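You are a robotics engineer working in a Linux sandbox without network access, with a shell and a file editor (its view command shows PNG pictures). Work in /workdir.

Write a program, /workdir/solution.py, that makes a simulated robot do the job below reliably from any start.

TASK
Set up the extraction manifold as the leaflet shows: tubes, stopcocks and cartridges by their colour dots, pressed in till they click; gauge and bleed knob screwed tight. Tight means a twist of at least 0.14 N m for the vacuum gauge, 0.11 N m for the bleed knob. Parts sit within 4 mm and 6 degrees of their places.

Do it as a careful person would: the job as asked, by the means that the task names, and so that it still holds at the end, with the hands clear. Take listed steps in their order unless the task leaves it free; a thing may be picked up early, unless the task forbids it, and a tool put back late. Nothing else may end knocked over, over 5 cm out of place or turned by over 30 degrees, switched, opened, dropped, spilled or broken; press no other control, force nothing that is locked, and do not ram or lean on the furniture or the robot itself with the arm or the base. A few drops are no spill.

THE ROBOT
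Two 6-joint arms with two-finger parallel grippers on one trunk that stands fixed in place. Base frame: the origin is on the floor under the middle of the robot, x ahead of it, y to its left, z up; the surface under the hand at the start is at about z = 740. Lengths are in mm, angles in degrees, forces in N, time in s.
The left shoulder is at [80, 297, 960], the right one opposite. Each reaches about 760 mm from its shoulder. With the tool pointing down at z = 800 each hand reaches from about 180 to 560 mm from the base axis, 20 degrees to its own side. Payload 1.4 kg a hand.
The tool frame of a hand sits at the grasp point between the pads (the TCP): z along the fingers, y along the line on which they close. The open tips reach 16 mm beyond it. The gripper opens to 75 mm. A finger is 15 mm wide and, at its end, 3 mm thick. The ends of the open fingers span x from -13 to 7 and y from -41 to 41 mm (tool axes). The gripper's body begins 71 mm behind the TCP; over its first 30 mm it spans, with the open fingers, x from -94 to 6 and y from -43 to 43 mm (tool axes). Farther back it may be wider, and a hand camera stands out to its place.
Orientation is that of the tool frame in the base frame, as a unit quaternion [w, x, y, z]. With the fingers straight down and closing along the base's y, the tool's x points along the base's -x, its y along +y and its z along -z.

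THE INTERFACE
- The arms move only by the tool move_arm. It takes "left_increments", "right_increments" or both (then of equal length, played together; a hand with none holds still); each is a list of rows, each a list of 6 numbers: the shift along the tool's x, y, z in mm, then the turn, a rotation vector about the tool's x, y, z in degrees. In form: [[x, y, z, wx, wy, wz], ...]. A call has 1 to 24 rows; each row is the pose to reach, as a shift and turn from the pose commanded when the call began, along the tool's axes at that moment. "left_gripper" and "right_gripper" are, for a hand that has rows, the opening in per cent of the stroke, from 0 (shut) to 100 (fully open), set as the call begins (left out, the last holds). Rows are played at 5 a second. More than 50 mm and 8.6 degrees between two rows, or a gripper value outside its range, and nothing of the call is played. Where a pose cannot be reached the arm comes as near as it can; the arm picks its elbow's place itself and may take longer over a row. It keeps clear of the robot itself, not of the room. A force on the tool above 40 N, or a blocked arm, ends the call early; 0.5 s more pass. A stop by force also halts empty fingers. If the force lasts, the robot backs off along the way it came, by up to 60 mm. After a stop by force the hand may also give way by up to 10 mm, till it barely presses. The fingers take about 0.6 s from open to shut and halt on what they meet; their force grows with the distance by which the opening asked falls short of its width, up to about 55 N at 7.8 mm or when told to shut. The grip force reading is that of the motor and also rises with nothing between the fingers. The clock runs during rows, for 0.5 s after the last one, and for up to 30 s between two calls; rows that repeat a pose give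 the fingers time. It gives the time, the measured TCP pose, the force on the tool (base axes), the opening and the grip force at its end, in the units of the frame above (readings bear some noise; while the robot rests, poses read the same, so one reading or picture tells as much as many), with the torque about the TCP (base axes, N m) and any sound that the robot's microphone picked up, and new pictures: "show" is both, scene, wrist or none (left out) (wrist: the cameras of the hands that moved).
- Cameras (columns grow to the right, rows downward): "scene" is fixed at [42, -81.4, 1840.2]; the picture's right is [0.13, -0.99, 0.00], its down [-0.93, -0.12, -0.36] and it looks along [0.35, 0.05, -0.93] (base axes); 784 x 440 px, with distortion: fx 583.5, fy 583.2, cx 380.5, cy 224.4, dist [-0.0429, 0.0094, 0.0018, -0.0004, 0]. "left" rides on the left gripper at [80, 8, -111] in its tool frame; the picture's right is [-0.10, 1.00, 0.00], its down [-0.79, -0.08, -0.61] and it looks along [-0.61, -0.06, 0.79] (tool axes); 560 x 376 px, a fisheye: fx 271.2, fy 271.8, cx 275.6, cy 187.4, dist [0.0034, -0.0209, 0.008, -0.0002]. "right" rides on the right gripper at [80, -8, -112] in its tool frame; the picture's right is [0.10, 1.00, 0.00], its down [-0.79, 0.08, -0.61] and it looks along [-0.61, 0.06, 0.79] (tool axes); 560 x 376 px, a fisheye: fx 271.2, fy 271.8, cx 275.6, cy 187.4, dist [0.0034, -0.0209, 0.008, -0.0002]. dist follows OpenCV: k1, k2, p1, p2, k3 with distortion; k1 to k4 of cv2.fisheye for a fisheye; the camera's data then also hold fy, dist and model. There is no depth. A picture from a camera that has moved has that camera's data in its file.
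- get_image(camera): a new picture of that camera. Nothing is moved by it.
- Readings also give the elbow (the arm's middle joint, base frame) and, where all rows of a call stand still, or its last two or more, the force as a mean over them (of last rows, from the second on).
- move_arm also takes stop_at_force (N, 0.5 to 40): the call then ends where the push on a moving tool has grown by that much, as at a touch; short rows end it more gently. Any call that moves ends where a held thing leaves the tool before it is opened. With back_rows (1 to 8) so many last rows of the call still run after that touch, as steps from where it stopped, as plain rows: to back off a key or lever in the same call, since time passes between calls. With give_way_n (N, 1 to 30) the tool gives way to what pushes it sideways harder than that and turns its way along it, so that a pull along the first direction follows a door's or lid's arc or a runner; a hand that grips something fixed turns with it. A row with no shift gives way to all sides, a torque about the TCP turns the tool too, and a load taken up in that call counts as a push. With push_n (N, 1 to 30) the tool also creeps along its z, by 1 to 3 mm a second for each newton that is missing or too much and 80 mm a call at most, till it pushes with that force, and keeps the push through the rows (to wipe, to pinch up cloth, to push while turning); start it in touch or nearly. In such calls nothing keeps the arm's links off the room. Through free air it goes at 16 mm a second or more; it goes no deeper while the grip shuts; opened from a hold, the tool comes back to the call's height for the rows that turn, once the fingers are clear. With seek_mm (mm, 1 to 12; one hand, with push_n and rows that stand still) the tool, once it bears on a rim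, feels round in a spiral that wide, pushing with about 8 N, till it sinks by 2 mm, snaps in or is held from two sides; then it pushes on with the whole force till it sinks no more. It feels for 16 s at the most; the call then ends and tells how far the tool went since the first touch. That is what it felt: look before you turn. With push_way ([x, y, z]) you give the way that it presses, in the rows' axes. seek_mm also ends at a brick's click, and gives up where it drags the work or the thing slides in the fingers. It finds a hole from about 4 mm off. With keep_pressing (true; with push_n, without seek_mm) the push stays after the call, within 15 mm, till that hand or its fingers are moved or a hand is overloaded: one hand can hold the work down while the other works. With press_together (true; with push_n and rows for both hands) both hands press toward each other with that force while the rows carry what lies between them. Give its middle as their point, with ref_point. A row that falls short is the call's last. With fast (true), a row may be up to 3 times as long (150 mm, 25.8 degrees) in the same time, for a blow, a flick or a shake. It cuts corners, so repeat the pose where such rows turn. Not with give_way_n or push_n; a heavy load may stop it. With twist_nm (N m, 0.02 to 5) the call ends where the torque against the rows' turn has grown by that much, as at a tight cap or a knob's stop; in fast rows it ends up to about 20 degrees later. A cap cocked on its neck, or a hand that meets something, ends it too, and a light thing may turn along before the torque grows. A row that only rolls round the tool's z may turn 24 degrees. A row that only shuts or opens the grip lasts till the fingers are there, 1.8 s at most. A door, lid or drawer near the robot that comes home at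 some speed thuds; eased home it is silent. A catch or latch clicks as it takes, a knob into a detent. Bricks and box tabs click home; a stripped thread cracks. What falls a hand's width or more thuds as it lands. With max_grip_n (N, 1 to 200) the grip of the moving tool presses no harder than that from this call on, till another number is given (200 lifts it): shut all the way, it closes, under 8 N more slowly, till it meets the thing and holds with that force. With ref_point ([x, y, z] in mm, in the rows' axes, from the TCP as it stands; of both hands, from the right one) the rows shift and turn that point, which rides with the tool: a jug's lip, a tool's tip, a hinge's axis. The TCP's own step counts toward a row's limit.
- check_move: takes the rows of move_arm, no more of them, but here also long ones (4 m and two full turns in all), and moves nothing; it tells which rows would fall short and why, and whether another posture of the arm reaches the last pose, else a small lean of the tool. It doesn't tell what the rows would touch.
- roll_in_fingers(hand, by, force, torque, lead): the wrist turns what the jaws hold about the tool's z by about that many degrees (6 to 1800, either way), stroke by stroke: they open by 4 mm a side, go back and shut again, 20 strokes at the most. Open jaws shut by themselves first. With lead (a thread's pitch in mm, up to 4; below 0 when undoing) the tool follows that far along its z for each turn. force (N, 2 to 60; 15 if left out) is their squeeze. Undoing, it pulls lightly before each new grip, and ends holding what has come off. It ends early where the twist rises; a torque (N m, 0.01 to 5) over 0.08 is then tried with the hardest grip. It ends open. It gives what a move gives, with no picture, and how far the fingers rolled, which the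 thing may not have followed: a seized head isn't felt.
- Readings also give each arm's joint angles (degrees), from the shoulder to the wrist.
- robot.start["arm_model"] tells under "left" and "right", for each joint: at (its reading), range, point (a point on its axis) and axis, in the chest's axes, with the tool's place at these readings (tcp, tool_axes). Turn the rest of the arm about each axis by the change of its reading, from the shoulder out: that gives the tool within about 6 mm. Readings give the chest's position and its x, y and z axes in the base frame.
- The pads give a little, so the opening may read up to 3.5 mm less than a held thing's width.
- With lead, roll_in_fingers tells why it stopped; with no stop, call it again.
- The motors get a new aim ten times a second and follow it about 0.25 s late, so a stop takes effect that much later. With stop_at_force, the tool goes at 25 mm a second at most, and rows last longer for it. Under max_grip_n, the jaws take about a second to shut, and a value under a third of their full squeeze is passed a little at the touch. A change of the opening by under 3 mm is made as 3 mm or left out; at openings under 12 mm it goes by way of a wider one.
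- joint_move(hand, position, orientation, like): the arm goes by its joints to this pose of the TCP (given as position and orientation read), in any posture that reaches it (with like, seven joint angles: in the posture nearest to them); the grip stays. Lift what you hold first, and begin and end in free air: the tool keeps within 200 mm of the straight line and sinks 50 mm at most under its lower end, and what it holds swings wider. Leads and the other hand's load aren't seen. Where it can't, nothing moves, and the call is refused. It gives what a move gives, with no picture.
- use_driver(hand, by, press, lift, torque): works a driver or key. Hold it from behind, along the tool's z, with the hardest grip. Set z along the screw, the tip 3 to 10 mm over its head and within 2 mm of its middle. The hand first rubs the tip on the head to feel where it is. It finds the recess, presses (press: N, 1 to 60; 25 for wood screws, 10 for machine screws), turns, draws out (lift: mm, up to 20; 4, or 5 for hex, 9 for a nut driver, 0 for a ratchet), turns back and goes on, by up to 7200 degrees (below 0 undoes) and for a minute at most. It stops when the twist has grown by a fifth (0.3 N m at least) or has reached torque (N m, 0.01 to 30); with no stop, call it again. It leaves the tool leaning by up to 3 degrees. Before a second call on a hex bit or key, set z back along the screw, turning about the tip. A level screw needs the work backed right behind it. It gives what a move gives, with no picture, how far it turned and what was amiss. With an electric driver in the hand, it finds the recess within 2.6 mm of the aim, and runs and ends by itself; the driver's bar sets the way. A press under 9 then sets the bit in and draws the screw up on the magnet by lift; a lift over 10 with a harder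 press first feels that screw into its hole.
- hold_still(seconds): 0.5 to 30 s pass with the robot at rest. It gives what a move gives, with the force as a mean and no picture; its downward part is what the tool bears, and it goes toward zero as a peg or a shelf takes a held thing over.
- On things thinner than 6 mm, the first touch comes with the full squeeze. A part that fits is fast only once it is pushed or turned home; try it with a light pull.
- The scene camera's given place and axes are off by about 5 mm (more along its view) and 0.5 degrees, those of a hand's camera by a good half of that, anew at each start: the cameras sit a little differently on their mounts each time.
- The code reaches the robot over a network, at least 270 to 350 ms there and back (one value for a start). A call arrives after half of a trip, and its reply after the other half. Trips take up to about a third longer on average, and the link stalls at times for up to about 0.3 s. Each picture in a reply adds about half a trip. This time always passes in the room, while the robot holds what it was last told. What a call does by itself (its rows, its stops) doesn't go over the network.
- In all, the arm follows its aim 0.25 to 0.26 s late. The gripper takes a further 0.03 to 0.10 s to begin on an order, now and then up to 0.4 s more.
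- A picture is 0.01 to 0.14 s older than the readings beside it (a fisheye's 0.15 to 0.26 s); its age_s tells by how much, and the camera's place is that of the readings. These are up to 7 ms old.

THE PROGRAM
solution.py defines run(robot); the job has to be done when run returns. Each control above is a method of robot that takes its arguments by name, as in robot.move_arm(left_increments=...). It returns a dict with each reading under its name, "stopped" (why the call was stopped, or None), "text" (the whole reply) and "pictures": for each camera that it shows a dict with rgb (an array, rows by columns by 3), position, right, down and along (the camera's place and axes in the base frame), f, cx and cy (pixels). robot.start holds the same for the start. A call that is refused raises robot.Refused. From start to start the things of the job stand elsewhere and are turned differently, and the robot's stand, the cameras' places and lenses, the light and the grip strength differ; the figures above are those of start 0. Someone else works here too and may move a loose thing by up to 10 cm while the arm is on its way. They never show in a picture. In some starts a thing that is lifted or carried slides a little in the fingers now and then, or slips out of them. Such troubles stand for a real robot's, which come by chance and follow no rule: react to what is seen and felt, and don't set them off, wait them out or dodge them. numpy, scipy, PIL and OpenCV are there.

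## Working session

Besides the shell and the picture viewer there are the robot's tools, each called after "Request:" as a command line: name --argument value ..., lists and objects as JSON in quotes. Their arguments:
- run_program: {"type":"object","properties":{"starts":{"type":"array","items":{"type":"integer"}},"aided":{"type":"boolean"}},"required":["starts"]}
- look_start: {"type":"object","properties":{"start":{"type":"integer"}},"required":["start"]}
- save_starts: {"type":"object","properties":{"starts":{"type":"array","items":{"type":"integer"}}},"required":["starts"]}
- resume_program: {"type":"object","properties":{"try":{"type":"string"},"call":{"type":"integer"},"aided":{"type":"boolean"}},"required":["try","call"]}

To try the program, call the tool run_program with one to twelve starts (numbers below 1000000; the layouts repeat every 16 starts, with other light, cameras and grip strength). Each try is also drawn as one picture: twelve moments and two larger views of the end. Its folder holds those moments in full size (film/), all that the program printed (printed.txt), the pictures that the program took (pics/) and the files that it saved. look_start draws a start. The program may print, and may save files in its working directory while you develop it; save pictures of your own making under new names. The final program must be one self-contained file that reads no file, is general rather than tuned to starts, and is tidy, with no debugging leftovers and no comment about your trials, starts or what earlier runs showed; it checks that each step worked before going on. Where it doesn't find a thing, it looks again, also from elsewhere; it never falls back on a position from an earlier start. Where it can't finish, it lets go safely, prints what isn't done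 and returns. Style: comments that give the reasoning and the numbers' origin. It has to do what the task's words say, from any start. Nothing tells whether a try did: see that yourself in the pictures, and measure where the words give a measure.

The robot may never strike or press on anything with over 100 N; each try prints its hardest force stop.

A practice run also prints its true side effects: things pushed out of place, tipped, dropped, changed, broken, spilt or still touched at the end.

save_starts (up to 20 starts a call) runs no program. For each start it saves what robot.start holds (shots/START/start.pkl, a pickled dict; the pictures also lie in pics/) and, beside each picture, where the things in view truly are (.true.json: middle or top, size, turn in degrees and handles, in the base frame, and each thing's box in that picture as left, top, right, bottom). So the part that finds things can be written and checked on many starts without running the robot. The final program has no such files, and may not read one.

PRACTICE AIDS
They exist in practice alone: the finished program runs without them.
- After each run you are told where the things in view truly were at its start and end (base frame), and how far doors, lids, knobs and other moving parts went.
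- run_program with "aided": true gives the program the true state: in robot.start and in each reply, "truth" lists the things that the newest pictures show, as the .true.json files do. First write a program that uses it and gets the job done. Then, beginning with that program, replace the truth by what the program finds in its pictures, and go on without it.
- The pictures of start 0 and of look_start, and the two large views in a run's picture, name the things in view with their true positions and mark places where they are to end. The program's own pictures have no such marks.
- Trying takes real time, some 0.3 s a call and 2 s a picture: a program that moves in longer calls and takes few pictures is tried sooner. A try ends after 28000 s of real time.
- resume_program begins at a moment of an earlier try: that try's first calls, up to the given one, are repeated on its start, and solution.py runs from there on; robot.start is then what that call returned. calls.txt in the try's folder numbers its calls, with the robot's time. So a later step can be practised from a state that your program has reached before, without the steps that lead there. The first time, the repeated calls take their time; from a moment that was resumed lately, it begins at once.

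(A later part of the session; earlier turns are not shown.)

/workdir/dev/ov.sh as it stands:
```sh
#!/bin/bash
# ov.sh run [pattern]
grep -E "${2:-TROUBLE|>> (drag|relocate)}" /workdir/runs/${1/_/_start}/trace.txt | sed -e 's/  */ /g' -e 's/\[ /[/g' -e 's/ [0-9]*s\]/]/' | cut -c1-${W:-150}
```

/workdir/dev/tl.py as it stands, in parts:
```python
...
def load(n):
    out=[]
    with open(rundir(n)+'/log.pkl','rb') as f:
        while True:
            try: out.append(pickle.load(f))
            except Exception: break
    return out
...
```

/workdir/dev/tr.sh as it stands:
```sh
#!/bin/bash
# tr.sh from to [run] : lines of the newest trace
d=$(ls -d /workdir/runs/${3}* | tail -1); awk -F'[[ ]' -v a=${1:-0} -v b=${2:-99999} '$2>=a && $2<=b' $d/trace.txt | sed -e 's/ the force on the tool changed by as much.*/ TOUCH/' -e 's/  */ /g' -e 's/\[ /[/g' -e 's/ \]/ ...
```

```bash
cd /workdir; cat src/g_belief.py src/e_world.py
```

```text
# ---------------------------------------------------------------- where the hands truly are

class Belief:
    """A Kalman filter over the errors of the arms' readings and of the things' places.

    An arm's error is a row in its tool frame. It is made of offsets of the joints, which drift with
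    the posture as the links sag, of a smooth rest, and of a part that holds only near the posture
    of the last picture. The spreads are those that pictures of a fixed thing showed.
    """
    OFFSETS, DRIFTS = np.array([0.4, 0.9, 0.6, 1.5, 1.6, 2.3]), np.array([0.4, 0.76, 0.2, 1.0, 1.6, 0.1])
    SMOOTH, LOCAL = np.repeat([2.0, 0.3], 3), np.repeat([1.0, 0.15], 3)
    WAVES = np.random.default_rng(0).normal(size=(14, 6)) / 80
    MIDDLE = np.array([10, 35, 110, 0, 90, 0])

    def __init__(self, world):
        self.world = world
        self.anchors = dict.fromkeys(HANDS, self.MIDDLE)
        sizes = [self.terms('left', self.MIDDLE).shape[1]] * 2 + [6] * len(world.things)
        ends = np.cumsum(sizes)
        self.slots = {key: np.arange(end - size, end) for key, size, end in zip([*HANDS, *world.things], sizes, ends)}
        self.mean, self.covariance = np.zeros(ends[-1]), np.eye(ends[-1])

    def nearness(self, hand, joints):
        return np.exp(-0.5 * (np.linalg.norm(joints - self.anchors[hand]) / 30) ** 2)

    def terms(self, hand, joints):
        slopes, phases = joint_slopes(hand, joints), self.WAVES @ joints
        waves = np.r_[0.7, np.r_[np.sin(phases), np.cos(phases)] / np.sqrt(len(phases))]
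        return np.hstack([np.diag(self.LOCAL) * self.nearness(hand, joints), slopes * self.OFFSETS,
                          np.kron((joints - self.MIDDLE) / 195, slopes * self.DRIFTS),
                          np.kron(waves, np.diag(self.SMOOTH))])

    def error(self, hand, joints):
        return from_row(self.terms(hand, joints) @ self.mean[self.slots[hand]])

    def spread(self, key, joints=None):
        """The spread of a thing's row, or of a hand's at these joints."""
        terms = np.eye(6) if joints is None else self.terms(key, joints)
        return np.sqrt(np.diag(terms @ self.covariance[np.ix_(self.slots[key], self.slots[key])] @ terms.T))

    def loosen(self, key, spread, kept=1.0):
        """Add doubt to a thing's place, or to the local part of a hand's; keep a share of the old."""
        slot = self.slots[key][:6]
        self.mean[slot] *= kept
        self.covariance[slot] *= kept
        self.covariance[:, slot] *= kept
        self.covariance[slot, slot] += np.square(spread)

    def arrive(self, hand, joints):
        """Move the local part to a new posture; friction renews a little of it even in the same."""
        kept = 0.9 * self.nearness(hand, joints)
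        self.loosen(hand, np.sqrt(1 - kept ** 2), kept)
        self.anchors[hand] = joints

    def learn(self, hand, joints, fit, seen):
        """Take in what a fit says about the hand and the things seen, each with its number in it."""
        numbers = [0, *seen.values()]
        cells = np.concatenate([6 * k + np.arange(6) for k in numbers])
        spreads = np.concatenate([fit.spreads[k] for k in numbers])
        # Taking the fit's own prior out again leaves what the picture alone has told.
        certainty = np.linalg.inv(fit.covariance[np.ix_(cells, cells)])
        pull, certainty = certainty @ fit.rows.ravel()[cells], certainty - np.eye(len(cells))
        terms = np.zeros((len(cells), len(self.mean)))
        terms[:6, self.slots[hand]] = self.terms(hand, joints)
        for row, thing in enumerate(seen, 1):
            terms[6 * row + np.arange(6), self.slots[thing]] = 1
        terms /= spreads[:, None]
        cross = self.covariance @ terms.T
        gain = cross @ np.linalg.inv(np.eye(len(cells)) + certainty @ terms @ cross)
        self.mean += gain @ pull
        self.covariance -= gain @ certainty @ cross.T
        self.covariance = (self.covariance + self.covariance.T) / 2
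        for thing in self.world.placed():
            if thing.seat is None:
                self.world.put(thing, nudged(thing.pose, self.mean[self.slots[thing]] * (1, 1, 1, 1, 1, not thing.is_round())))
            self.mean[self.slots[thing]] = 0


class View:
    """A hand's picture with the readings that belong to it."""

    def __init__(self, arm, data):
        self.arm, self.data, self.gap = arm, data, arm.gap
        self.read = Picture(data).place @ inverse(arm.given_mount)
        self.joints = posture(arm.hand, self.read)
        self.load, self.hold = arm.load, arm.hold

    @functools.lru_cache(maxsize=4)
    def picture(self):
        picture, view = Picture(self.data), inverse(self.arm.mount)
        for front, side in itertools.product((False, True), (1, -1)):
            finger = (FINGER + (0, self.gap / 2, 0))[(FINGER[:, 0] > 7) | (not front)] * (1, side, 1)
            for part in (finger[finger[:, 2] > -31], finger[finger[:, 2] < -29]):
                picture.hide(apply(view, part), front)
        picture.hide(apply(view, BODY), True)
        return picture

    def tool(self):
        return self.read @ self.arm.belief.error(self.arm.hand, self.joints)

    def camera(self):
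        return self.tool() @ self.arm.mount


class Arm:
    """One arm, moved by true poses: what the belief knows of its error is allowed for."""

    def __init__(self, robot, hand, belief):
        self.robot, self.hand, self.belief = robot, hand, belief
        self.load = self.hold = self.grasp = self.width = self.span = None
        self.refuge, self.heard = 0.0, ''
        self.note(robot.start)
        self.aim = self.read
        self.mount = self.given_mount = inverse(self.read) @ Picture(robot.start['pictures'][hand]).place

    def note(self, reply):
        quaternion = np.roll(reply[self.hand + '_orientation'], -1)
        self.read = pose(reply[self.hand + '_position'], Rotation.from_quat(quaternion).as_matrix())
        self.joints = np.delete(reply[self.hand + '_joint angles'], 2)
        self.gap = reply[self.hand + '_finger_gap']
        self.force = np.array(reply[self.hand + '_wrist_force'])
        self.torque = np.array(reply[self.hand + '_ft_torque'])
        self.stopped, self.text = reply.get('stopped'), reply.get('text', '')
        self.heard += self.text.partition('heard')[2]

    def place(self):
        return self.read @ self.belief.error(self.hand, self.joints)

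    def view(self):
        view = View(self, self.robot.get_image(camera=self.hand)['pictures'][self.hand])
        self.read, self.joints = view.read, view.joints
        return view

    def calibrate(self, views):
        """Find the camera's place on the hand from the open fingers, the one sharp thing in a mean."""
        picture = Picture({**views[0].data, 'rgb': np.mean([view.data['rgb'] for view in views], 0)})
        fit = Fit(picture, pose(), self.given_mount, [0] * 6)
        if fit.add(finger_outline(), pose(), [2.5, 2.5, 3, 0.3, 0.3, 0.3], held=True):
            self.mount = inverse(fit.view(1))

    def play(self, rows, opening=None, **options):
        """One call of move_arm; False if it was stopped. `aim` keeps count of the commanded pose."""
        if opening is not None:
            options[self.hand + '_gripper'] = float(np.clip(100 * opening / STROKE, 0, 100))
        try:
            self.note(self.robot.move_arm(**{self.hand + '_increments': np.round(rows, 3).tolist()}, **options))
        except self.robot.Refused as refusal:
            raise Trouble(f'a move was refused: {refusal}') from refusal
        short = 'out of reach' in self.text
        if short or self.stopped and 'stop_at_force' not in options:
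            self.aim = self.read
        else:
            # A touch leaves the aim on the rows' line, as far as the tool got.
            way, got = rows[-1][:3], to_row(inverse(self.aim) @ self.read)[:3]
            self.aim = self.aim @ from_row(rows[-1] * (np.clip(way @ got / (way @ way + 1e-6), 0, 1) if self.stopped else 1))
        if self.load and self.gap < self.width - PAD_GIVE:
            raise Trouble(f'the {self.lose().name} slipped out')
        if short:
            raise Trouble(f'the {self.hand} arm falls short')
        return not self.stopped

    def follow(self, poses, trust=1.0, wait=False, **options):
        """Go through true poses; False if stopped.

        Friction leaves the hand about 1 mm behind its aim. Going on the same way the lag stays, so
        the rows count from the reading (trust 1); going to and fro they count from the aim (0).
        """
        self.aim = self.aim @ from_row(trust * to_row(inverse(self.aim) @ self.read))
        for first in range(0, len(poses), 23):
            # A first row that stands still lasts until the fingers are there.
            joints, last = self.joints, np.zeros(6)
            rows = [last] * (wait and not first)
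            for T in poses[first:first + 23]:
                for _ in range(2):
                    aim = T @ inverse(self.belief.error(self.hand, joints))
                    joints = posture(self.hand, aim)
                # A row may be 50 mm and 8.6 degrees from the one before.
                step = to_row(inverse(from_row(last)) @ inverse(self.aim) @ aim)
                step /= max(1, np.linalg.norm(step[:3]) / 49, np.linalg.norm(step[3:]) / 8.4)
                last = to_row(from_row(last) @ from_row(step))
                rows.append(last)
            if not self.play(rows, **options):
                return False
        return True

    def line(self, T, step=8.0, **options):
        start = self.place()
        row = to_row(inverse(start) @ T)
        count = int(max(np.linalg.norm(row[:3]), 3 * np.linalg.norm(row[3:])) / step) + 1
        return self.follow([start @ from_row(row * (k + 1) / count) for k in range(count)], **options)

    def swing(self, end, **options):
        """A straight move of the joints that starts and ends softly."""
        start = posture(self.hand, self.place())
        length, angle = sweep(self.hand, start, end)
        count = int(max(length / 26, angle / 5)) + 3
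        shares = (1 - np.cos(np.pi * np.arange(1, count + 1) / count)) / 2
        if not self.follow([links(self.hand, start + (end - start) * share)[6] for share in shares], 0.4, **options):
            raise Trouble(f'the {self.hand} arm was stopped on its way')

    def grip(self, opening, **options):
        self.play(np.zeros((1, 6)), opening, **options)

    def relax(self):
        """Take off what the hand still presses with."""
        if apart(self.aim, self.read)[0] > 2:
            self.follow([self.place()] * int(apart(self.aim, self.read)[1] / 8 + 1), 0)

    def press(self, force):
        """Press the held thing straight down, and ease off again.

        The wrist is far softer than the shoulder, so a plain push down would lever the thing sideways.
        """
        start = self.place()
        rise = np.linspace(0, 1, int(force / 5) + 3)[1:]
        shares = np.r_[rise, 1, 1, rise[-2::-1]]
        self.follow([straining(self.hand, raised(start, -min(3, force / 8) * reached), -force * share * EZ, self.hold[:3, 3])
                     for share, reached in zip(shares, np.maximum.accumulate(shares))], 0)
        self.follow([raised(start, (self.place() - start)[2, 3])] * 2, 0)

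    def take(self, thing, hold, width, span):
        """Note that a thing is in the hand: its pose there, its width between the pads and at its widest."""
        self.load, self.hold, self.grasp, self.width, self.span = thing, hold, hold, width, span
        thing.holder, thing.seat, thing.vouched = self, None, False

    def lose(self):
        """Note that the held thing is no longer in the hand."""
        thing, self.load = self.load, None
        thing.pose, thing.holder, thing.astray = self.place() @ self.hold, None, True
        return thing

    def withdraw(self):
        """Straight up to the height at which the last travel ended, which is in free air."""
        rise, self.refuge = self.refuge - self.place()[2, 3], 0.0
        if rise > 5:
            self.relax()
            self.line(raised(self.place(), rise))
# ---------------------------------------------------------------- the bench

# Where things of this job can lie: within the arms' reach, short of the next bench's kit.
AREA = ((160, 900), (-740, 680))
# The bench top, and the robot's plate, mast and arm columns out to where check_move refuses a pose.
FURNITURE = [block((0, 1500), (-1500, 1500), (BENCH - 200, BENCH - 1)), block((-150, 174), (-424, 424), (790, 855)),
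             block((-150, 40), (-70, 70), (855, 1600))] + [rod(71, 855, 1010, *shoulder(hand)[:2]) for hand in HANDS]


class World:
    """All things, where they are believed to be."""

    def __init__(self):
        for kind in ('tank', 'rack', 'lid', 'leaflet', 'tray', 'stand', 'gauge', 'knob', 'plug'):
            setattr(self, kind, Thing(kind))
        self.parts = {kind: [Thing(kind) for _ in COLOURS] for kind in TRAY_ROWS}
        self.things = [self.tank, self.rack, self.lid, self.leaflet, self.tray, self.stand, self.gauge,
                       self.knob, self.plug] + sum(self.parts.values(), [])
        self.stocked = False
        self.borders, self.mishaps = None, []

    def placed(self, without=()):
        """Things with a known place; one that fell from a hand has none."""
        return [t for t in self.things if t.pose is not None and t.holder is None and t not in without
                and not (t.astray and t.pose[2, 3] > BENCH + 30)]

    def riders(self, thing):
        return [t for t in self.things if t.seat is thing]

    def put(self, thing, T):
        """Give a thing a new pose; what stands in it goes along."""
        for rider in self.riders(thing) if thing.pose is not None else ():
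            rider.pose = T @ inverse(thing.pose) @ rider.pose
        thing.pose = T

    def obstacles(self, without=(), more=()):
        return Solids(FURNITURE + [s for t in self.placed(without) for s in t.solids()] + list(more))

    def fallen(self):
        """The solids of things that fell from a hand, as high as they can have landed."""
        return [s for t in self.things if t.astray for s in t.solids(raised(t.pose, min(0, BENCH + TANK_RIM - t.pose[2, 3])))]

    def ground(self, area, thing):
        """Points on which a thing may rest: the bench, and for one that fell also the large things."""
        points = np.stack(np.meshgrid(*[np.arange(*span, 4.0) for span in area], BENCH), -1).reshape(-1, 3)
        if thing.astray:
            large = [t for t in self.placed([thing, self.leaflet]) if t.kind not in RESTS]
            points[:, 2] = Solids([s for t in large for s in t.solids(clear=False)]).top(points)
        return points

    def sunk(self, thing):
        """How far a thing reaches down into the tank."""
        points = apply(inverse(self.tank.pose), skin(thing.solids())[:, :3])
        return np.max(TANK_RIM - points[(np.abs(points[:, :2]) < (111, 38)).all(1), 2], initial=0)

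    def bad_luck(self, poses):
        """A cost for tool poses like those in which something went wrong, so that a new try differs."""
        return sum(4 * (np.linalg.norm((poses - T)[..., :3, 3], axis=-1) < 50)
                   * (np.linalg.norm((poses - T)[..., :3, :3], axis=(-2, -1)) < 0.5) for T in self.mishaps)

    def mark_borders(self):
        solids = Solids([s for t in self.placed() for s in t.solids()])
        self.borders = solids.low.min(0)[:2], solids.high.max(0)[:2]

    def screens(self, without=(), more=()):
        return Solids(FURNITURE[1:] + [s for t in self.placed(without) for s in t.solids(clear=False)] + list(more))

    def edges(self, thing, without=()):
        """A thing's own edges, with those of the parts in it where these stand in plain view."""
        if thing is self.tray and not self.riders(thing):
            filled = [moved(pose((x, y, z)), Thing(kind).edges) for kind, (y, z, _) in TRAY_ROWS.items()
                      for x in TRAY_X[:5]]
            return np.vstack([thing.edges] + [edges[edges[:, 2] > 45] for edges in filled] * (not self.stocked))
        riders = [r for r in self.riders(thing) if r not in without and thing in (self.tray, self.lid)]
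        return np.vstack([thing.edges] + [moved(inverse(thing.pose) @ r.pose, r.edges) for r in riders])
```

```bash
cd /workdir/dev; cat harness.py; sed -i 's|d=$(ls -d /workdir/runs/${3}\* \| tail -1)|d=/workdir/runs/${3/_/_start}|' tr.sh; cat tr.sh; cat mo.py; for n in 3 5 46 12; do echo "== $n"; ./ov.sh 024_$n; done
```

```text
# ================================================================ development only
import pickle, time, sys, re, os, traceback, glob
np.set_printoptions(precision=1,suppress=True,linewidth=220)
class Log:
    def __init__(s,r,n=0):
        s.r=r; s.start=r.start; s.Refused=r.Refused; s.f=open('log.pkl','wb'); s.n=n; s.put('start',{},r.start); s.truth={}
    def put(s,name,kw,out):
        o=out
        if isinstance(out,dict):
            o=dict(out)
            if 'pictures' in o: o['pictures']={c:{k:(cv2.imencode('.png',v)[1].tobytes() if k=='rgb' else v) for k,v in p.items()} for c,p in o['pictures'].items()}
        pickle.dump((s.n,name,kw,o),s.f); s.f.flush(); s.n+=1
    def __getattr__(s,name):
        def call(**kw):
            if time.time()-T0>MAXS: raise Enough()
            try: out=getattr(s.r,name)(**kw)
            except s.r.Refused as e:
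                s.put(name,kw,{'refused':str(e)}); raise
            s.put(name,kw,out); s.last=out
            for t in out.get('truth') or []: s.truth[t['name']]=t
            return out
        return call
LOG=None; T0=time.time(); OUT=None
def say(*a):
    print(f'[{LOG.n-1} {time.time()-T0:.0f}s]',*a,file=OUT,flush=True)
def drawfit(fit,sc=2,im=None):
    p=fit.picture; im=cv2.resize(p.rgb,None,fx=sc,fy=sc,interpolation=cv2.INTER_CUBIC) if im is None else im
    for k,it in enumerate(fit.items,1):
        for u in p.project(apply(fit.view(k),fit.visible(k)[:,POINT])): cv2.circle(im,tuple(np.round(((u+.5)*sc-.5)*4).astype(int)),4,(0,255,0) if it['held'] else (255,0,255),-1,cv2.LINE_AA,2)
    return im
HELD=[None]
_ml=Scout.match_load
def match_load(self,view,picture):
    HELD[0]=_ml(self,view,picture); return HELD[0]
Scout.match_load=match_load
_match=Scout.match
def match(self,view,*a,**k):
    before=view.tool(); arm=view.arm; HELD[0]=None; g=arm.grasp
    fit,seen=_match(self,view,*a,**k); h=HELD[0]
    say('look',arm.hand[0],'d',to_row(inverse(before)@view.tool()),'sp',self.belief.spread(arm.hand,view.joints)[:3],' '.join(f"{t.name.replace(' ','_')}:{fit.items[n-1]['count']}/{fit.items[n-1]['share']*100:.0f}" for t,n in seen.items()),*(['HELD',h.change(1),h.last['count'],round(h.last['share'],2)] if h else ['HELD?'] if view.load else []))
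    if view.n==LOG.n-1:
        im=drawfit(fit); im=drawfit(h,im=im) if h else im
        cv2.imwrite(f'f{view.n:04d}.jpg',im[::-1,::-1,::-1],[1,85])
        with open('looks.pkl','ab') as f: pickle.dump(dict(n=view.n,hand=arm.hand,before=before,tool=view.tool(),mount=arm.mount,gap=view.gap,grasp=g,hold=arm.hold,load=view.load and view.load.name,spread=self.belief.spread(arm.hand,view.joints),things={t.name:(t.pose,t.seat and t.seat.name,t.depth) for t in self.world.placed()}),f)
    return fit,seen
Scout.match=match
_ti=Trouble.__init__
def ti(s,m):
    say('TROUBLE',m); Exception.__init__(s,m); TROUBLES[0]+=1
    if TROUBLES[0]>MAXT: raise Enough()
Trouble.__init__=ti
def traced(cls,name,fmt):
    f=getattr(cls,name)
    def g(self,*a,**k):
        say('>>',name,fmt(self,*a,**k)); return f(self,*a,**k)
    setattr(cls,name,g)
sitename=lambda s: f"{s.thing.name}@{s.seat.name if s.seat else 'bench'}{s.local[:3,3]}"
traced(Handler,'seize',lambda s,arm,site,n: f"{sitename(site)} {arm.hand} lean{site.table.lean[n]:.0f} tilt{site.table.tilt[n]:.0f} h{site.table.height[n]:.0f}")
traced(Handler,'put',lambda s,arm,site: sitename(site))
traced(Handler,'release',lambda s,arm,site,spin: f"off {s.offset(arm,site)} tilt {angle_between((arm.place()@arm.hold)[:3,2],site.at[:3,2]):.1f}")
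traced(Handler,'drag',lambda s,site: sitename(site))
traced(Scout,'relocate',lambda s,t,*a: t.name)
traced(Scout,'inspect',lambda s,t,p,r: f'{t.name} {p[:2]} missed {t.missed}')
traced(Job,'screw',lambda s,t: t.name)
_off=Handler.offset
def offset(s,arm,site):
    r=_off(s,arm,site); say('offset',r); return r
Handler.offset=offset
_vi=View.__init__
def vi(self,*a): _vi(self,*a); self.n=LOG.n-1
View.__init__=vi
_accept=Scout.accept
def accept(self,thing,s):
    _accept(self,thing,s); say('found',thing.name,'in',s.view.n,s.count,round(s.share,2),thing.pose[:3,3],thing.pose[:3,2],round(heading(thing.pose[:,0]),1))
Scout.accept=accept
_scan=Scout.scan
def scan(self,view,thing,*a):
    r=_scan(self,view,thing,*a)
    if r and (a or thing.kind in RESTS): say('scan',thing.name,view.n,' '.join(f'{s.merit:.0f}/{s.share*100:.0f}@{s.middle[0]:.0f},{s.middle[1]:.0f}^{s.pose[2,2]:.1f}' for s in r[:3]))
    return r
Scout.scan=scan
_play=Arm.play
def play(self,rows,opening=None,**o):
    r0=self.read; a0=self.aim; ok=_play(self,rows,opening,**o); want=a0@from_row(np.array(rows[-1],float))
    extra=[l[:150] for l in self.text.split('\n') if not re.match(r'(left|right)_|time|chest|stops so|(left|right) joints allow|truth',l)]
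    say(self.hand[0],len(rows),'d',self.read[:3,3]-r0[:3,3],'err',self.read[:3,3]-want[:3,3],round(apart(self.read,want)[1],1),'at',self.place()[:3,3],'F',self.force,'T',np.round(self.torque*100).astype(int),'gap',self.gap,{**o,**({} if opening is None else {'open':round(float(opening),1)})} or '',*extra)
    return ok
Arm.play=play
class Pk(pickle.Pickler):
    def persistent_id(s,o):
        if isinstance(o,Log): return 'LOG'
        if isinstance(o,type) and globals().get(o.__name__) is o and o.__module__==Scout.__module__: return o.__name__
class Un(pickle.Unpickler):
    def persistent_load(s,n): return LOG if n=='LOG' else globals()[n]
def checkpoint(job,tag=''):
    with open(f's{LOG.n-1:04d}.pkl','wb') as f: Pk(f).dump(job)
    say('CHECKPOINT',tag)
def stepped(name):
    f=getattr(Job,name)
    def g(self,thing,*a,**k):
        checkpoint(self,f'{name} {thing.name}'); return f(self,thing,*a,**k)
    setattr(Job,name,g)
for name in ('fit_valve','fit_into_tank','fit_tube','fit_on_lid','screw'): stepped(name)
def begin(robot,resume=None):
    global LOG,OUT
    OUT=open('trace.txt','w')
    if resume and robot.start['time']>0:
        LOG=Log(robot,resume[1]); job=Un(open(glob.glob(f'/workdir/runs/{resume[0]}*/s{resume[1]:04d}.pkl')[0],'rb')).load()
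        for t in job.world.things: t.paint(t.colour)
        return LOG,job
    LOG=Log(robot); return LOG,None
class Enough(Exception): pass
def run(robot):
    robot,job=begin(robot,RESUME)
    try:
        try:
            if job is None:
                job=Job(robot); job.survey()
            body(job)
        except Trouble as trouble:
            print(f'Stopped: {trouble}.')
        job.finish()
    except Enough: print("cut off by the harness")
    except Exception: print(traceback.format_exc()[-500:])
    print(f'calls {LOG.n} real {time.time()-T0:.0f}s cpu {time.process_time():.0f}s troubles {TROUBLES[0]}')
def body(job): job.assemble()
RESUME=None; MAXT=99; MAXS=1e9; TROUBLES=[0]
#!/bin/bash
# tr.sh from to [run] : lines of the newest trace
d=/workdir/runs/${3/_/_start}; awk -F'[[ ]' -v a=${1:-0} -v b=${2:-99999} '$2>=a && $2<=b' $d/trace.txt | sed -e 's/ the force on the tool changed by as much.*/ TOUCH/' -e 's/  */ /g' -e 's/\[ /[/g' -e 's/ \]/]/g' -e "s/'//g" | cut -c1-${W:-260}
import sys,glob,cv2,numpy as np
# mo.py run cols scale n1 n2 ... : montage of overlay pictures (r prefix = raw)
d=sorted(glob.glob(f'/workdir/runs/{sys.argv[1]}*'))[-1]; cols=int(sys.argv[2]); crop=sys.argv[3]; ims=[]
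for a in sys.argv[4:]:
    if a[0]=='r':
        im=cv2.imread(sorted(glob.glob(f'{d}/pics/{int(a[1:]):03d}_*.png'))[0]); im=cv2.resize(im[::-1,::-1] if im.shape[1]==560 else im,(1120,752),interpolation=cv2.INTER_CUBIC)
    else: im=cv2.imread(f'{d}/f{int(a):04d}.jpg')
    im=im[260:752,280:840].copy() if crop=='c' else cv2.resize(im,None,fx=float(crop),fy=float(crop),interpolation=cv2.INTER_AREA)
    cv2.putText(im,a,(4,18),0,.6,(0,255,255),2); ims.append(im)
while len(ims)%cols: ims.append(0*ims[0])
cv2.imwrite('/workdir/v/a.png',np.vstack([np.hstack(ims[i:i+cols]) for i in range(0,len(ims),cols)]))
== 3
[71] >> relocate gauge
[82] TROUBLE the gauge was not seen where it had been
[92] TROUBLE the gauge slipped out
[97] >> relocate gauge
[112] TROUBLE no hand can bring the gauge to its place
[177] TROUBLE no hand can bring the gauge to its place
[177] TROUBLE no hand can bring the gauge to its place
[208] TROUBLE the rack slipped out
[208] >> relocate rack
[393] >> drag lid@bench[590.9 -382.8 739.1]
[403] >> relocate lid
[504] TROUBLE the left arm falls short
[505] TROUBLE the left arm falls short
[785] TROUBLE the yellow cartridge was not heard to click
[831] TROUBLE the fingers missed the yellow cartridge
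[838] TROUBLE the fingers missed the yellow cartridge
== 5
[61] >> relocate gauge
[75] TROUBLE no hand can look there
[138] TROUBLE no hand can look there
[158] TROUBLE no hand can look there
[165] TROUBLE no hand can look there
[180] TROUBLE the gauge was not seen where it had been
[180] TROUBLE no hand can bring the gauge to its place
[291] TROUBLE no hand can bring the gauge to its place
[291] TROUBLE no hand can bring the gauge to its place
== 46
[119] >> relocate knob
[125] TROUBLE the knob was not seen where it had been
[125] TROUBLE no hand can bring the knob to its place
[125] TROUBLE no hand can bring the knob to its place
[125] TROUBLE no hand can bring the knob to its place
[309] >> drag lid@bench[685.1 -439.4 739.3]
[322] >> relocate lid
== 12
[156] TROUBLE the knob is not quite where it seemed
[389] >> drag lid@bench[598.2 -200.1 739.5]
[401] >> relocate lid
[405] >> drag lid@bench[618.4 -333.3 739.8]
[405] TROUBLE the lid is out of reach
[405] >> drag lid@bench[618.4 -333.3 739.8]
[405] TROUBLE the lid is out of reach
[405] >> drag lid@bench[618.4 -333.3 739.8]
[405] TROUBLE the lid is out of reach
```

```bash
cd /workdir/dev; sed -i "s|d=sorted(glob.glob(f'/workdir/runs/{sys.argv\[1\]}\*'))\[-1\]|d='/workdir/runs/'+sys.argv[1].replace('_','_start')|" mo.py; for n in 3 5 46 12; do echo "== $n"; W=200 ./ov.sh 024_$n 'found'; done; cat /workdir/src/d_arm.py
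```

```text
== 3
[46] found tank in 4 127 0.9 [536.2 -130.2 740. ] [-0. 0. 1.] -92.6
[46] found stand in 4 78 1.0 [348.8 -305.8 740. ] [0. 0. 1.] -92.9
[46] found rack in 12 111 0.98 [394.4 -437.4 740. ] [0. 0. 1.] 1.8
[46] found lid in 12 145 0.99 [585.1 -392.9 739.9] [0. -0. 1.] -95.6
[46] found tray in 26 225 0.88 [524.7 178.2 740. ] [-0. -0. 1.] -106.5
[46] found leaflet in 22 50 0.86 [726.8 -130.5 740.1] [-0. -0. 1.] -89.4
[56] found gauge in 51 48 0.71 [635. -84.6 740. ] [-0. 0. 1.] 0.0
[62] found knob in 62 36 1.0 [328.7 -168. 740. ] [-0. 0. 1.] 0.0
[66] found purple cartridge in 66 52 0.96 [466.3 396.1 747.3] [-0.9 -0.4 0. ] -159.5
[82] found gauge in 77 50 0.76 [634.5 -85.8 740. ] [-0. 0. 1.] 0.0
[97] found tray in 97 528 0.89 [520.2 173.9 740. ] [0. -0. 1.] -106.7
[112] found gauge in 112 52 0.81 [580.1 -111.5 761. ] [0.4 -0.9 0. ] -61.7
[212] found rack in 212 142 0.92 [384.6 -394.3 749.6] [0.2 -0.2 1. ] -130.1
[405] found lid in 405 187 0.93 [466. -372.9 739.8] [0. -0. 1.] -94.8
== 5
[46] found rack in 4 160 0.99 [280.6 -470.7 740. ] [0. 0. 1.] -30.6
[46] found tank in 6 145 1.0 [406.7 -88. 740. ] [-0. -0. 1.] -95.6
[46] found stand in 6 69 1.0 [209.1 -254.1 740. ] [0. 0. 1.] -95.7
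[46] found lid in 12 188 1.0 [499.9 -501.7 739.9] [0. -0. 1.] -112.1
[46] found leaflet in 14 53 1.0 [607.3 -114.8 740. ] [-0. 0. 1.] -96.2
[46] found tray in 26 236 0.9 [504.9 226.1 740. ] [0. -0. 1.] -68.0
[52] found gauge in 52 54 0.9 [546.4 -61.6 740. ] [-0. -0. 1.] -0.0
[54] found knob in 54 33 1.0 [532.3 -292.1 740. ] [0. 0. 1.] -0.0
[58] found blue cartridge in 58 51 0.96 [481.9 17.2 747.3] [1. -0.1 0. ] -6.5
[180] found gauge in 169 20 0.45 [411.9 308.1 796.4] [0.1 -0. -1. ] -179.9
== 46
[46] found stand in 4 75 0.96 [345.1 -294.4 740. ] [-0. 0. 1.] -83.9
[46] found tank in 10 141 0.99 [509.1 -93. 740. ] [0. -0. 1.] -84.7
[46] found rack in 12 131 0.92 [461.1 -502.9 740. ] [0. -0. 1.] -71.3
[46] found lid in 14 158 0.85 [679. -456.5 739.9] [0. 0. 1.] 44.8
[46] found leaflet in 20 68 0.94 [695.1 -65.7 740. ] [0. 0. 1.] -88.8
[46] found tray in 26 217 0.83 [490.7 202.8 740. ] [-0. -0. 1.] -87.6
[50] found gauge in 50 49 0.83 [273.9 10.6 740. ] [0. 0. 1.] -0.0
[56] found knob in 54 33 1.0 [644.4 -129.5 753. ] [-0.7 -0.7 0. ] -134.8
[60] found purple cartridge in 60 50 0.91 [334.7 305.9 747.3] [-1. -0.1 0. ] -173.0
[125] found knob in 125 33 0.94 [643.9 -174.9 753. ] [-0.6 0.8 0. ] 131.1
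[324] found lid in 324 174 0.91 [444.2 -440.8 739.9] [0. -0. 1.] 46.2
== 12
[46] found tank in 4 123 0.99 [489.9 -137. 740. ] [-0. -0. 1.] -90.3
[46] found stand in 4 74 0.95 [301.2 -270.4 740. ] [-0. -0. 1.] -94.5
[46] found rack in 12 138 0.97 [427.6 -386.2 740. ] [-0. 0. 1.] -82.5
[46] found tray in 26 222 0.86 [480.9 162.5 740. ] [0. -0. 1.] -64.6
[46] found lid in 42 159 0.81 [595. -198.8 739.9] [0. -0. 1.] 97.9
[46] found leaflet in 14 40 0.89 [672.1 -127.5 740. ] [-0. -0. 1.] -88.7
[52] found gauge in 52 47 0.8 [264.7 -457.4 740. ] [-0. 0. 1.] 0.0
[54] found knob in 54 47 0.87 [280.8 -392.3 768. ] [0. 0. -1.] 180.0
[57] found purple cartridge in 57 52 0.95 [539.8 386.7 747.3] [-1. 0.1 0. ] 173.1
[405] found lid in 405 154 0.86 [618.5 -333.8 739.9] [0. 0. 1.] 98.2
# ---------------------------------------------------------------- the arm and its shape

# Lengths and ranges as in robot.start['arm_model'], without the third joint, which is fixed.
# The elbow and the wrist's yaw stop short of the postures in which they lose a direction, and the
# roll short of its end by what its reading may be off.
SIDE = {'left': -1.0, 'right': 1.0}
LIMITS = np.array([[-148, 173], [-88, 118], [28, 175], [-88, 88], [12, 168], [-115, 115.0]])
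UPPER_ARM, FOREARM, WRIST, HAND, OFFSET = 264.0, (245.0, 60.0), 74.0, 166.3, 44.0
STROKE, PAD_GIVE = 75.0, 4.0
# How hard each joint pulls toward its aim, in N m a radian, from pressing on fixed things.
STIFFNESS = np.array([400, 400, 350, 10, 10, 10])


def shoulder(hand):
    return np.array([60, -300 * SIDE[hand], 960])


def camera_place(hand):
    return np.array([84, -8 * SIDE[hand], -117])


def links(hand, joints):
    """The frame after each joint, and the tool's."""
    side = SIDE[hand]
    return list(itertools.accumulate([
        spun(2, side * joints[0], shoulder(hand)), spun(1, joints[1], (20, 0, 0)),
        spun(1, joints[2] - 90, (0, 0, UPPER_ARM)), spun(1, joints[3], (FOREARM[0], 0, FOREARM[1])),
        spun(2, side * (90 - joints[4]), (WRIST, 0, 0)), spun(0, side * joints[5]),
        spun(1, 90, (HAND, 0, -OFFSET))], np.matmul))


def posture(hand, T):
    """Joint angles for one tool pose or many, elbow up. Out of reach, the elbow comes out straight."""
    side = SIDE[hand]
    x, y, z = np.moveaxis(T[..., :3, 3] - HAND * T[..., :3, 2] - OFFSET * T[..., :3, 0] - shoulder(hand), -1, 0)
    swing = np.arctan2(y, x)
    axes = turn(2, -np.degrees(swing)) @ T[..., :3, :3]
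    yaw = np.arcsin(np.clip(axes[..., 1, 2], -1, 1))
    pitch = np.arctan2(-axes[..., 2, 2], axes[..., 0, 2])
    roll = np.arctan2(axes[..., 1, 0], axes[..., 1, 1])
    out, up = np.hypot(x, y) - 20 - WRIST * np.cos(pitch), z + WRIST * np.sin(pitch)
    fore = np.hypot(*FOREARM)
    bend = np.arccos(np.clip((out ** 2 + up ** 2 - UPPER_ARM ** 2 - fore ** 2) / (2 * UPPER_ARM * fore), -1, 1))
    lift = np.arctan2(out, up) - np.arctan2(fore * np.sin(bend), UPPER_ARM + fore * np.cos(bend))
    elbow = bend + np.arctan2(*FOREARM[::-1])
    angles = side * swing, lift, elbow, pitch - lift - elbow + np.pi / 2, np.pi / 2 - side * yaw, side * roll
    return np.degrees(np.stack(angles, -1))


def leeway(joints):
    """How far each joint is from the nearer end of its range."""
    return np.minimum(joints - LIMITS[:, 0], LIMITS[:, 1] - joints)


def joint_slopes(hand, joints):
    """How the tool shifts and turns, in its own axes, for a degree of each joint."""
    frames = links(hand, joints)
    axes = np.array([frame_[:3, k] for frame_, k in zip(frames, (2, 1, 1, 1, 2, 0))])
    axes[[0, 4, 5]] *= SIDE[hand] * np.array([[1], [-1], [1]])
    levers = frames[6][:3, 3] - np.array([frame_[:3, 3] for frame_ in frames[:6]])
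    return np.hstack([np.radians(np.cross(axes, levers)) @ frames[6][:3, :3], axes @ frames[6][:3, :3]]).T


def straining(hand, T, force, point):
    """The aim at which a tool that is held at T pushes with a force, given in the base's axes, on a point."""
    joints = posture(hand, T)
    force = T[:3, :3].T @ force
    wrench = np.r_[np.degrees(force), np.cross(point, force)] / 1000
    return links(hand, joints + np.degrees(wrench @ joint_slopes(hand, joints) / STIFFNESS))[6]


def finger_points():
    """The skin of a finger from its pad at y = 0, as the other hand's camera showed it: a wedge."""
    points = []
    for z in (16, 13, 10, 6, 2, -2, -7, -12, -18, -24, -30, -36, -43, -50, -56, -62):
        far = np.interp(z, (-62, -47, 16), (-94, -58, -7))
        thick = np.interp(z, (-46, -35, -24, -4, 16), (26, 19, 13, 6.5, 2.7))
        xs = np.linspace(far, 7.5, int((7.5 - far) / (4 if z > -10 else 7)) + 2)
        points += [(x, y, z) for x in xs for y in (0, thick)]
        points += [(x, y, z) for x in (far, 7.5) for y in np.arange(5, thick - 2, 6)]
    return np.array(points)


def finger_outline():
    """The open fingers' outline as their own camera sees it: slanted back, outer side, tip."""
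    edges = []
    for side in (1, -1):
        for start, end, inward, step in (((-8.9, 37.35, 12), (-41.4, 37.35, -36), EY, 3),
                                         ((8.4, 38.7, 12), (8.5, 43.5, -15), -EY, 2.5),
                                         ((8.5, 43.5, -15), (8.7, 55.7, -45), -EY, 2.5),
                                         ((5.6, 38.1, 16), (5.6, 39.4, 16), -EX - EZ, 1)):
            mirror = np.array([1, side, 1])
            edges.append(line(mirror * start, mirror * end, mirror * inward, -LIGHT, step, least=-1))
    return np.vstack(edges)


def box_points(x, y, z, step):
    axes = [np.linspace(low, high, int((high - low) / step) + 2) for low, high in (x, y, z)]
    points = np.stack(np.meshgrid(*axes), -1).reshape(-1, 3)
    return points[((points == points.min(0)) | (points == points.max(0))).any(1)]


def balls(start, end, radius):
    count = int(np.linalg.norm(np.subtract(end, start)) / radius * 1.5) + 1
    return np.column_stack([np.linspace(start, end, count), np.full(count, radius)])


FINGER = finger_points()
BODY = box_points((-94, 6), (-43, 43), (-92, -62), 11)
# The forearm and the wrist's motors, in the frames of their links.
ARM_BALLS = {2: np.vstack([balls((0, 0, 0), (60, 0, 60), 50), balls((60, 0, 60), (245, 0, 60), 45)]),
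             3: np.vstack([balls((10, 0, 0), (74, 0, 0), 42), balls((68, 0, 40), (68, 0, 72), 42)])}


def skin(solids):
    """Points on the surface of these solids, as balls without a radius."""
    parts = []
    for T, half, rounded in solids:
        points = box_points(*zip(-half, half), 12 if half.max() > 60 else 7)
        if rounded:
            points[:, :2] *= rounded / np.maximum(np.hypot(*points[:, :2].T), rounded)[:, None]
        parts.append(apply(T, points))
    return np.pad(np.vstack(parts), ((0, 0), (0, 1)))


@functools.cache
def hand_balls(hand, gap):
    """The hand as small and large balls; the small ones grow away from the tips, whose place is known best."""
    points = np.vstack([FINGER + (0, gap / 2, 0), FINGER * (1, -1, 1) - (0, gap / 2, 0), BODY])
    camera = camera_place(hand)
    return (np.column_stack([points, np.clip((6 - points[:, 2]) * 0.04, 0, 4)]),
            np.vstack([balls((-OFFSET, 0, -110), (-OFFSET, 0, -180), 38), balls((-10, 0, -117), camera, 11),
                       balls(camera, camera, 26)]))
```

```bash
cd /workdir; cat src/b_things.py; ls runs/024_start3 | grep -v '^[fs]0'
```

```text
# ---------------------------------------------------------------- the kit

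# Frames: x runs from the red dot to the grey one, dots and levers face -y, z = 0 is the foot.
# The sizes were measured on the kit with the cameras.
COLOURS = ('red', 'yellow', 'green', 'blue', 'purple')
PORTS = dict(zip(COLOURS + ('grey',), 36 * (np.arange(6) - 2.5)))
TANK_FLOOR, TANK_RIM, BLOCK_TOP, RACK_TOP, LID_UNDER, LID_TOP, TRAY_TOP = 10, 122, 32, 60, 20, 42, 30
LID_HEIGHT = 104
VALVE_HOLES = {'gauge': (-32, -93.3), 'knob': (32, -93.3)}
# Rows of the tray: their y, the height of a part's foot in them, and the radius of their holes.
TRAY_ROWS = {'tube': (48, 4, 8.8), 'cartridge': (0, 4, 8.8), 'stopcock': (-48, 22, 2.6)}
TRAY_X = 42 * (np.arange(6) - 2.5)
# The coloured band of a part: its radius, and the heights between which it lies.
BANDS = {'tube': (8.1, 78.2, 96), 'cartridge': (7.8, 44.4, 64), 'stopcock': (5.9, 26, 34.7)}
# Parts that are the same at any spin about their axis.
SPINNING = ('tube', 'cartridge', 'plug', 'gauge', 'knob')


def tank_shape():
    teal, centre = np.array(TINTS['teal']), (0, -79.7)
    edges = [frame(118.3, 45.2, TANK_RIM, teal, skyline=False), frame(111, 38, TANK_RIM, -teal, skyline=False),
             frame(56.3, 34.6, BLOCK_TOP, LIGHT, centre, step=7), skirt(56.3, 34.6, 1, LIGHT, centre, (EX, -EX, -EY)),
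             ring((*VALVE_HOLES['gauge'], BLOCK_TOP), 6.5, -LIGHT), ring((*VALVE_HOLES['knob'], BLOCK_TOP), 4, -LIGHT)]
    glass = [block((-118.3, 118.3), y, (0, TANK_RIM)) for y in ((-45.2, -38), (38, 45.2))]
    glass += [block(x, (-45.2, 45.2), (0, TANK_RIM)) for x in ((-118.3, -111), (111, 118.3))]
    solids = [block((-56.3, 56.3), (-114.3, -45), (0, BLOCK_TOP)), block((56, 86), (-85, -74), (10, 22))]
    return edges, solids, glass


def rack_shape():
    edges = [frame(109, 36.3, RACK_TOP, LIGHT), skirt(109, 36.3, 0, LIGHT, sides=(EX, -EX))]
    for colour, x in PORTS.items():
        edges += [ring((x, -24.2, RACK_TOP), 6.7, TINTS[colour], 10), ring((x, 0, RACK_TOP), 8.5, -LIGHT, 10)]
    return edges, [block((-109, 109), (-36, 36), (0, RACK_TOP)), block((-3, 3), (-15, 15), (RACK_TOP, 108))], []


def lid_shape():
    edges = [frame(122, 48, 30, LIGHT), skirt(122, 48, LID_UNDER, LIGHT), frame(109, 12.2, LID_TOP, (-0.6, -0.6, 1.3))]
    for colour, x in PORTS.items():
        edges += [ring((x, -29.2, 30), 7.6, TINTS[colour], 10), ring((x, 0, LID_TOP), 2.8, -LIGHT, 8)]
    solids = [block((-122, 122), (-48, 48), (LID_UNDER, 30)), block((-109, 109), (-12, 12), (30, LID_TOP))]
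    return edges, solids, [block((-109, 109), (-36, 36), (0, LID_UNDER))]


def tray_shape():
    return [frame(128, 70, TRAY_TOP, LIGHT, skyline=False)], [block((-128, 128), (-70, 70), (0, TRAY_TOP))], []


def stand_shape():
    edges = [frame(65, 28, 15, LIGHT, skyline=False, step=7), ring((-32, 0, 15), 7, -LIGHT), ring((32, 0, 15), 4.4, -LIGHT)]
    return edges, [block((-65, 65), (-28, 28), (0, 15))], []


def leaflet_shape():
    sheet = spun(0, 60, (0, 0, 3))
    edges = [line((-211, 0, 0), (211, 0, 0), EY, LIGHT)]
    edges += [line((x, 0, 0), (x, 150, 0), -np.sign(x) * EX, LIGHT) for x in (-211, 211)]
    board = block((-211, 211), (0, 350), (-30, 0))
    return [moved(sheet, np.vstack(edges))], [(sheet @ board[0], *board[1:]), block((-211, 211), (0, 160), (0, 6))], []


def tube_shape(colour=None):
    edges = [barrel(8.1, 40, 100, LIGHT, '-f'), barrel(8.1, 8, 40, LIGHT, '--')]
    if colour:
        edges.append(barrel(*BANDS['tube'], TINTS[colour]))
    return edges, [], [rod(8, 0, 100)]


def cartridge_shape(colour=None):
    edges = [barrel(10.5, 72.5, 74, LIGHT, '-f', 1), barrel(7.7, 11, 44, LIGHT, '--', 5), barrel(1.9, 0, 6, LIGHT, 'f-')]
    if colour:
        edges.append(barrel(*BANDS['cartridge'], TINTS[colour]))
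    return edges, [rod(7.8, 9, 73), rod(10.5, 72.5, 74), rod(2, 0, 9)], []


def stopcock_shape(colour=None):
    edges = [ring((0, 0, 35), 2.7, -LIGHT, 8)]
    if colour:
        edges += [barrel(*BANDS['stopcock'], TINTS[colour], 'bf', 2), posts(1.5, 2, 10, 26, TINTS[colour], (0, -12))]
    return edges, [rod(6, 8, 35), rod(2, 0, 8), block((-3.5, 3.5), (-15, 0), (10, 25))], []


def plug_shape():
    return [ring((0, 0, 26), 5.7, LIGHT), barrel(5.7, 8, 25, -LIGHT, 'b-', 2)], [rod(5.7, 8, 26), rod(2, 0, 8)], []


def gauge_shape():
    edges = [ring((0, 0, 39.6), 20.6, LIGHT, 28), either(barrel(20.7, 18.9, 39.2, LIGHT, 'ff')),
             barrel(5.5, 0, 10, TINTS['brass'], 'f-'), barrel(9.3, 10, 18, TINTS['brass'], '--')]
    return edges, [rod(21, 18, 40), rod(9, 10, 18), rod(5.5, 0, 10)], []


def knob_shape():
    edges = [barrel(12.9, 13.4, 28.4, TINTS['orange'], 'ff'), barrel(3.6, 0, 9.7, TINTS['brass'], 'f-', 2),
             barrel(7, 9.7, 13.4, TINTS['brass'], '--', 1), ring((0, 0, 9.7), 7, (-1, 0.7, 0.3), 14, -EZ)]
    return edges, [rod(13, 14, 28), rod(3.6, 0, 14)], []


SHAPES = dict(tank=tank_shape, rack=rack_shape, lid=lid_shape, tray=tray_shape, stand=stand_shape,
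              leaflet=leaflet_shape, tube=tube_shape, cartridge=cartridge_shape, stopcock=stopcock_shape,
              plug=plug_shape, gauge=gauge_shape, knob=knob_shape)


def on_side(radius, middle, slant=0.0):
    return spun(1, 90 - slant, (0, 0, radius)) @ pose((0, 0, -middle))


# The ways in which a thing can rest on the bench; those not named only stand.
RESTS = {'gauge': [pose(), on_side(21, 29), spun(1, 180, (0, 0, 40))],
         'knob': [pose(), on_side(13, 21), spun(1, 180, (0, 0, 28)), on_side(14.7, 21, 33)],
         'cartridge': [on_side(9.1, 41, 2.5)], 'tube': [on_side(8, 50)],
         'stopcock': [on_side(6, 21) @ spun(2, roll) for roll in (-15, -90, -165)], 'plug': [on_side(5.7, 17)]}


class Thing:
    """A part of the kit and what is known of it."""

    def __init__(self, kind, colour=None):
        self.kind = kind
        self.pose = None
        self.seat, self.depth = None, 0.0
        self.holder, self.missed = None, 0
        self.astray = self.vouched = self.done = False
        self.paint(colour)

    def paint(self, colour):
        self.colour = colour
        self.name = f'{colour} {self.kind}' if colour else self.kind
        edges, self.opaque, self.clear = SHAPES[self.kind](*[colour] * (self.kind in TRAY_ROWS))
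        self.edges = np.vstack(edges)

    def solids(self, at=None, clear=True):
        at = self.pose if at is None else at
        return [(at @ T, half, rounded) for T, half, rounded in self.opaque + self.clear * clear]

    def is_round(self):
        """Whether it stands so that turning it on the bench changes nothing."""
        return self.kind in SPINNING and abs(self.pose[2, 2]) > 0.9

    def rests(self, at):
        """Whether this is a pose in which it lies on the bench."""
        return any(np.abs(at[2] - raised(rest, BENCH)[2]).max() < 1e-3 for rest in RESTS.get(self.kind, [pose()]))

    def marks(self):
        """Points of the thing by whose colour it can be picked out of a picture."""
        if self.kind in ('rack', 'lid'):
            y, z = (-24.2, RACK_TOP) if self.kind == 'rack' else (-29.2, 30)
            return [((PORTS[colour], y, z), colour) for colour in COLOURS]
        if self.kind in BANDS:
            return [((0, 0, np.mean(BANDS[self.kind][1:])), self.colour)]
        return dict(tank=[((0, -41.6, TANK_RIM), 'teal'), ((0, 41.6, TANK_RIM), 'teal')],
                    tray=[((105, 20, TRAY_TOP), 'pale')], stand=[((0, 0, 15), 'pale')],
                    leaflet=[((0, 5, 12), 'pale')], plug=[((0, 0, 17), 'pale')],
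                    gauge=[((0, 0, 36), 'pale'), ((0, 0, 8), 'yellow')], knob=[((0, 0, 21), 'orange')])[self.kind]


calls.txt
film
film.png
log.pkl
looks.pkl
pics
printed.txt
solution.py
trace.txt
```

```bash
cd /workdir; ls shots; cat dev/dry.py; cat dev/lib.py | head -60; python - <<'E'
import json,glob
for n in range(16):
    d={}
    for f in glob.glob(f'/workdir/shots/{n}/**/*.true.json',recursive=True):
        j=json.load(open(f))
        for t in (j if isinstance(j,list) else j.get('things',j)):
            d[t['name']]=t
    if n==0: print(list(d)); print(d[[k for k in d if 'gauge' in k][0]])
    print(n,' '.join(f"{k.split()[-1]}:{[round(v) for v in (t.get('middle') or t.get('top'))]}" for k,t in d.items() if any(w in k for w in ('gauge','knob','chamber','leaflet','stand','lid'))))
E
```

```text
0
1
10
11
12
13
14
15
16
17
18
2
3
31
4
47
5
6
7
8
9
# offline dry run of the planner with a fake robot
from t10 import full
from lib import *
import sys,time,copy,traceback
np.set_printoptions(precision=0,suppress=True)
def world_of(s):
    o=full(s); w=World()
    for a,b in zip(w.things,o.things):
        a.paint(b.colour); a.pose=b.pose.copy()
        if b.seat is not None: a.seat=w.tray; a.depth=770-a.pose[2,3]
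    if s==15: w.stand.pose=pose((0,-60,0))@w.stand.pose
    w.stocked=True; w.mark_borders(); return w
class FA(Arm):
    def __init__(s,hand,belief):
        s.hand,s.belief=hand,belief; s.load=s.hold=s.grasp=None; s.refuge=0; s.heard=''; s.gap=75; s.joints=PARKED.astype(float); s.read=s.aim=links(hand,s.joints)[6]; s.torque=np.zeros(3); s.n=0; s.rows=0
        s.mount=pose((80,0,-111))
    def play(s,rows,opening=None,**o):
        s.aim=s.read=s.aim@from_row(np.array(rows[-1],float)); s.joints=posture(s.hand,s.read); s.n+=1; s.rows+=len(rows)
        if leeway(s.joints).min()<-1: OUT.append(f'LIMIT{leeway(s.joints).min():.0f}')
        if opening is not None: s.gap=opening or WIDTH[0]
        s.heard+='snap'; return True
    def view(s): return None
    def press(s,f): s.heard+='snap'
WIDTH=[0]; OUT=[]
class Dry(Job):
    def __init__(s,n):
        s.world=world_of(n); s.belief=Belief(s.world); s.arms={h:FA(h,s.belief) for h in HANDS}; s.reasons={}
    def survey(s): pass
    def match(s,*a): return None,s.world.things
    def confirm(s,*a): pass
    def click_home(s,arm,site,trusting): arm.line(raised(arm.place(),-3)); arm.load.done=True; return True
    def seize(s,arm,site,n):
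        t=site.table; WIDTH[0]=t.width[n]; s.c=site.best(arm.hand,t.key[n])[0]
        OUT.append(f"{site.thing.kind[:3]}:{arm.hand[0]}{t.lean[n]:.0f}"+(f"t{t.tilt[n]:.0f}" if t.tilt[n] else '')+(f"h{t.height[n]:.0f}" if site.thing.kind in('cartridge','gauge','knob') else ''))
        Job.seize(s,arm,site,n)
    def put(s,arm,site):
        c=site.spin_for(arm.hand,arm.hold,arm.span)[0]+s.c
        OUT[-1]+=(f"({c:.0f})" if c>14 else '')+('' if site.seat in(s.world.tank,s.world.lid) or (site.seat is s.world.rack and abs(site.local[0,3]-PORTS[site.thing.colour])<1) else '>'+(site.seat.kind if site.seat else f'bench{site.at[:2,3]}^{site.at[2,2]:.0f}'))
        Job.put(s,arm,site)
    def lower(s,arm,T,step): arm.line(raised(T,4) if arm.load else T,step)
    def screw(s,t):
        w=s.world; hole=pose((*VALVE_HOLES[t.kind],BLOCK_TOP-THREADS[t.kind][1]))
        h,f,a=best_stroke(Site(w,t,w.tank,hole)); OUT.append(f'screw:{h[0]}{a}@{np.degrees(np.arcsin(-f[2,0])):.0f}'); t.done=True; t.pose=w.tank.pose@hole
    def relocate(s,t,sites=()): t.astray=False
    def attempt(s,step,things):
        r=Job.attempt(s,step,things); OUT.append('|'); return r
_bd=best_drag
def best_drag(w,site):
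    r=_bd(w,site); OUT.append('drag:'+(f"{r[0][0]}{'hook' if r[2] else 'pinch'}x{r[1][0,3]:.0f}L{np.degrees(np.arcsin(-r[1][2,0])):.0f}t{np.degrees(np.arcsin(r[1][2,1])):.0f}{r[3][:2]}" if r else 'NONE')); return r
import lib; lib.best_drag=best_drag
_fw=find_way
WAYS=[]
def find_way(hand,start,end,gap,solids,opening=None,load=None,harm=None):
    t=time.time(); w=_fw(hand,start,end,gap,solids,opening,load,harm)
    if harm:
        P=np.array([links(hand,a+(b-a)*s)[6] for a,b in zip(w,w[1:]) for s in np.linspace(0,1,15)]); z=np.array([apply(T,load[:,:3])[:,2].min()-BENCH for T in P]); WAYS.append((P,z))
        if VERB: OUT.append(f'<{len(w)-1}l z{z.max():.0f} {time.time()-t:.0f}s>')
    return w
VERB=1; lib.find_way=find_way
_ti=Trouble.__init__
def ti(s,m): OUT.append(f'!{m}!'); Exception.__init__(s,m)
Trouble.__init__=ti
if __name__=='__main__':
  for n in map(int,sys.argv[1:]):
    OUT.clear(); t0=time.time(); j=Dry(n)
    try: j.assemble(); j.finish()
    except Exception: traceback.print_exc()
    print(n,' '.join(OUT)[:1500],f"[{time.time()-t0:.0f}s {sum(a.n for a in j.arms.values())} calls {sum(a.rows for a in j.arms.values())} rows]",flush=True)
import glob
for f in sorted(glob.glob('/workdir/src/*.py')): exec(compile(open(f).read(),f,'exec'))
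import tl, pickle
from tl import load, pics, montage, survey, truth0, rundir
def tcp(r,hand): return pose(r[hand+'_position'],Rotation.from_quat(np.roll(r[hand+'_orientation'],-1)).as_matrix())
def drawfit(fit,sc=2,im=None):
    p=fit.picture
    if im is None:
        im=p.rgb.copy(); im[p.hidden>0]=im[p.hidden>0]*.6+np.array([60,0,0])
        im=cv2.resize(im,None,fx=sc,fy=sc,interpolation=cv2.INTER_CUBIC)
    for k,it in enumerate(fit.items,1):
        e=fit.visible(k)
        for u in p.project(apply(fit.view(k),e[:,POINT])): cv2.circle(im,tuple(np.round(((u+.5)*sc-.5)*4).astype(int)),4,(255,0,255),-1,cv2.LINE_AA,2)
    return im
['manifold rack', 'manifold lid', 'red collection tube', 'yellow collection tube', 'green collection tube', 'blue collection tube', 'purple collection tube', 'red stopcock', 'red extraction cartridge', 'yellow stopcock', 'yellow extraction cartridge', 'green stopcock', 'green extraction cartridge', 'blue stopcock', 'blue extraction cartridge', 'purple stopcock']Traceback (most recent call last):
  File "<stdin>", line 8, in <module>
IndexError: list index out of range
```

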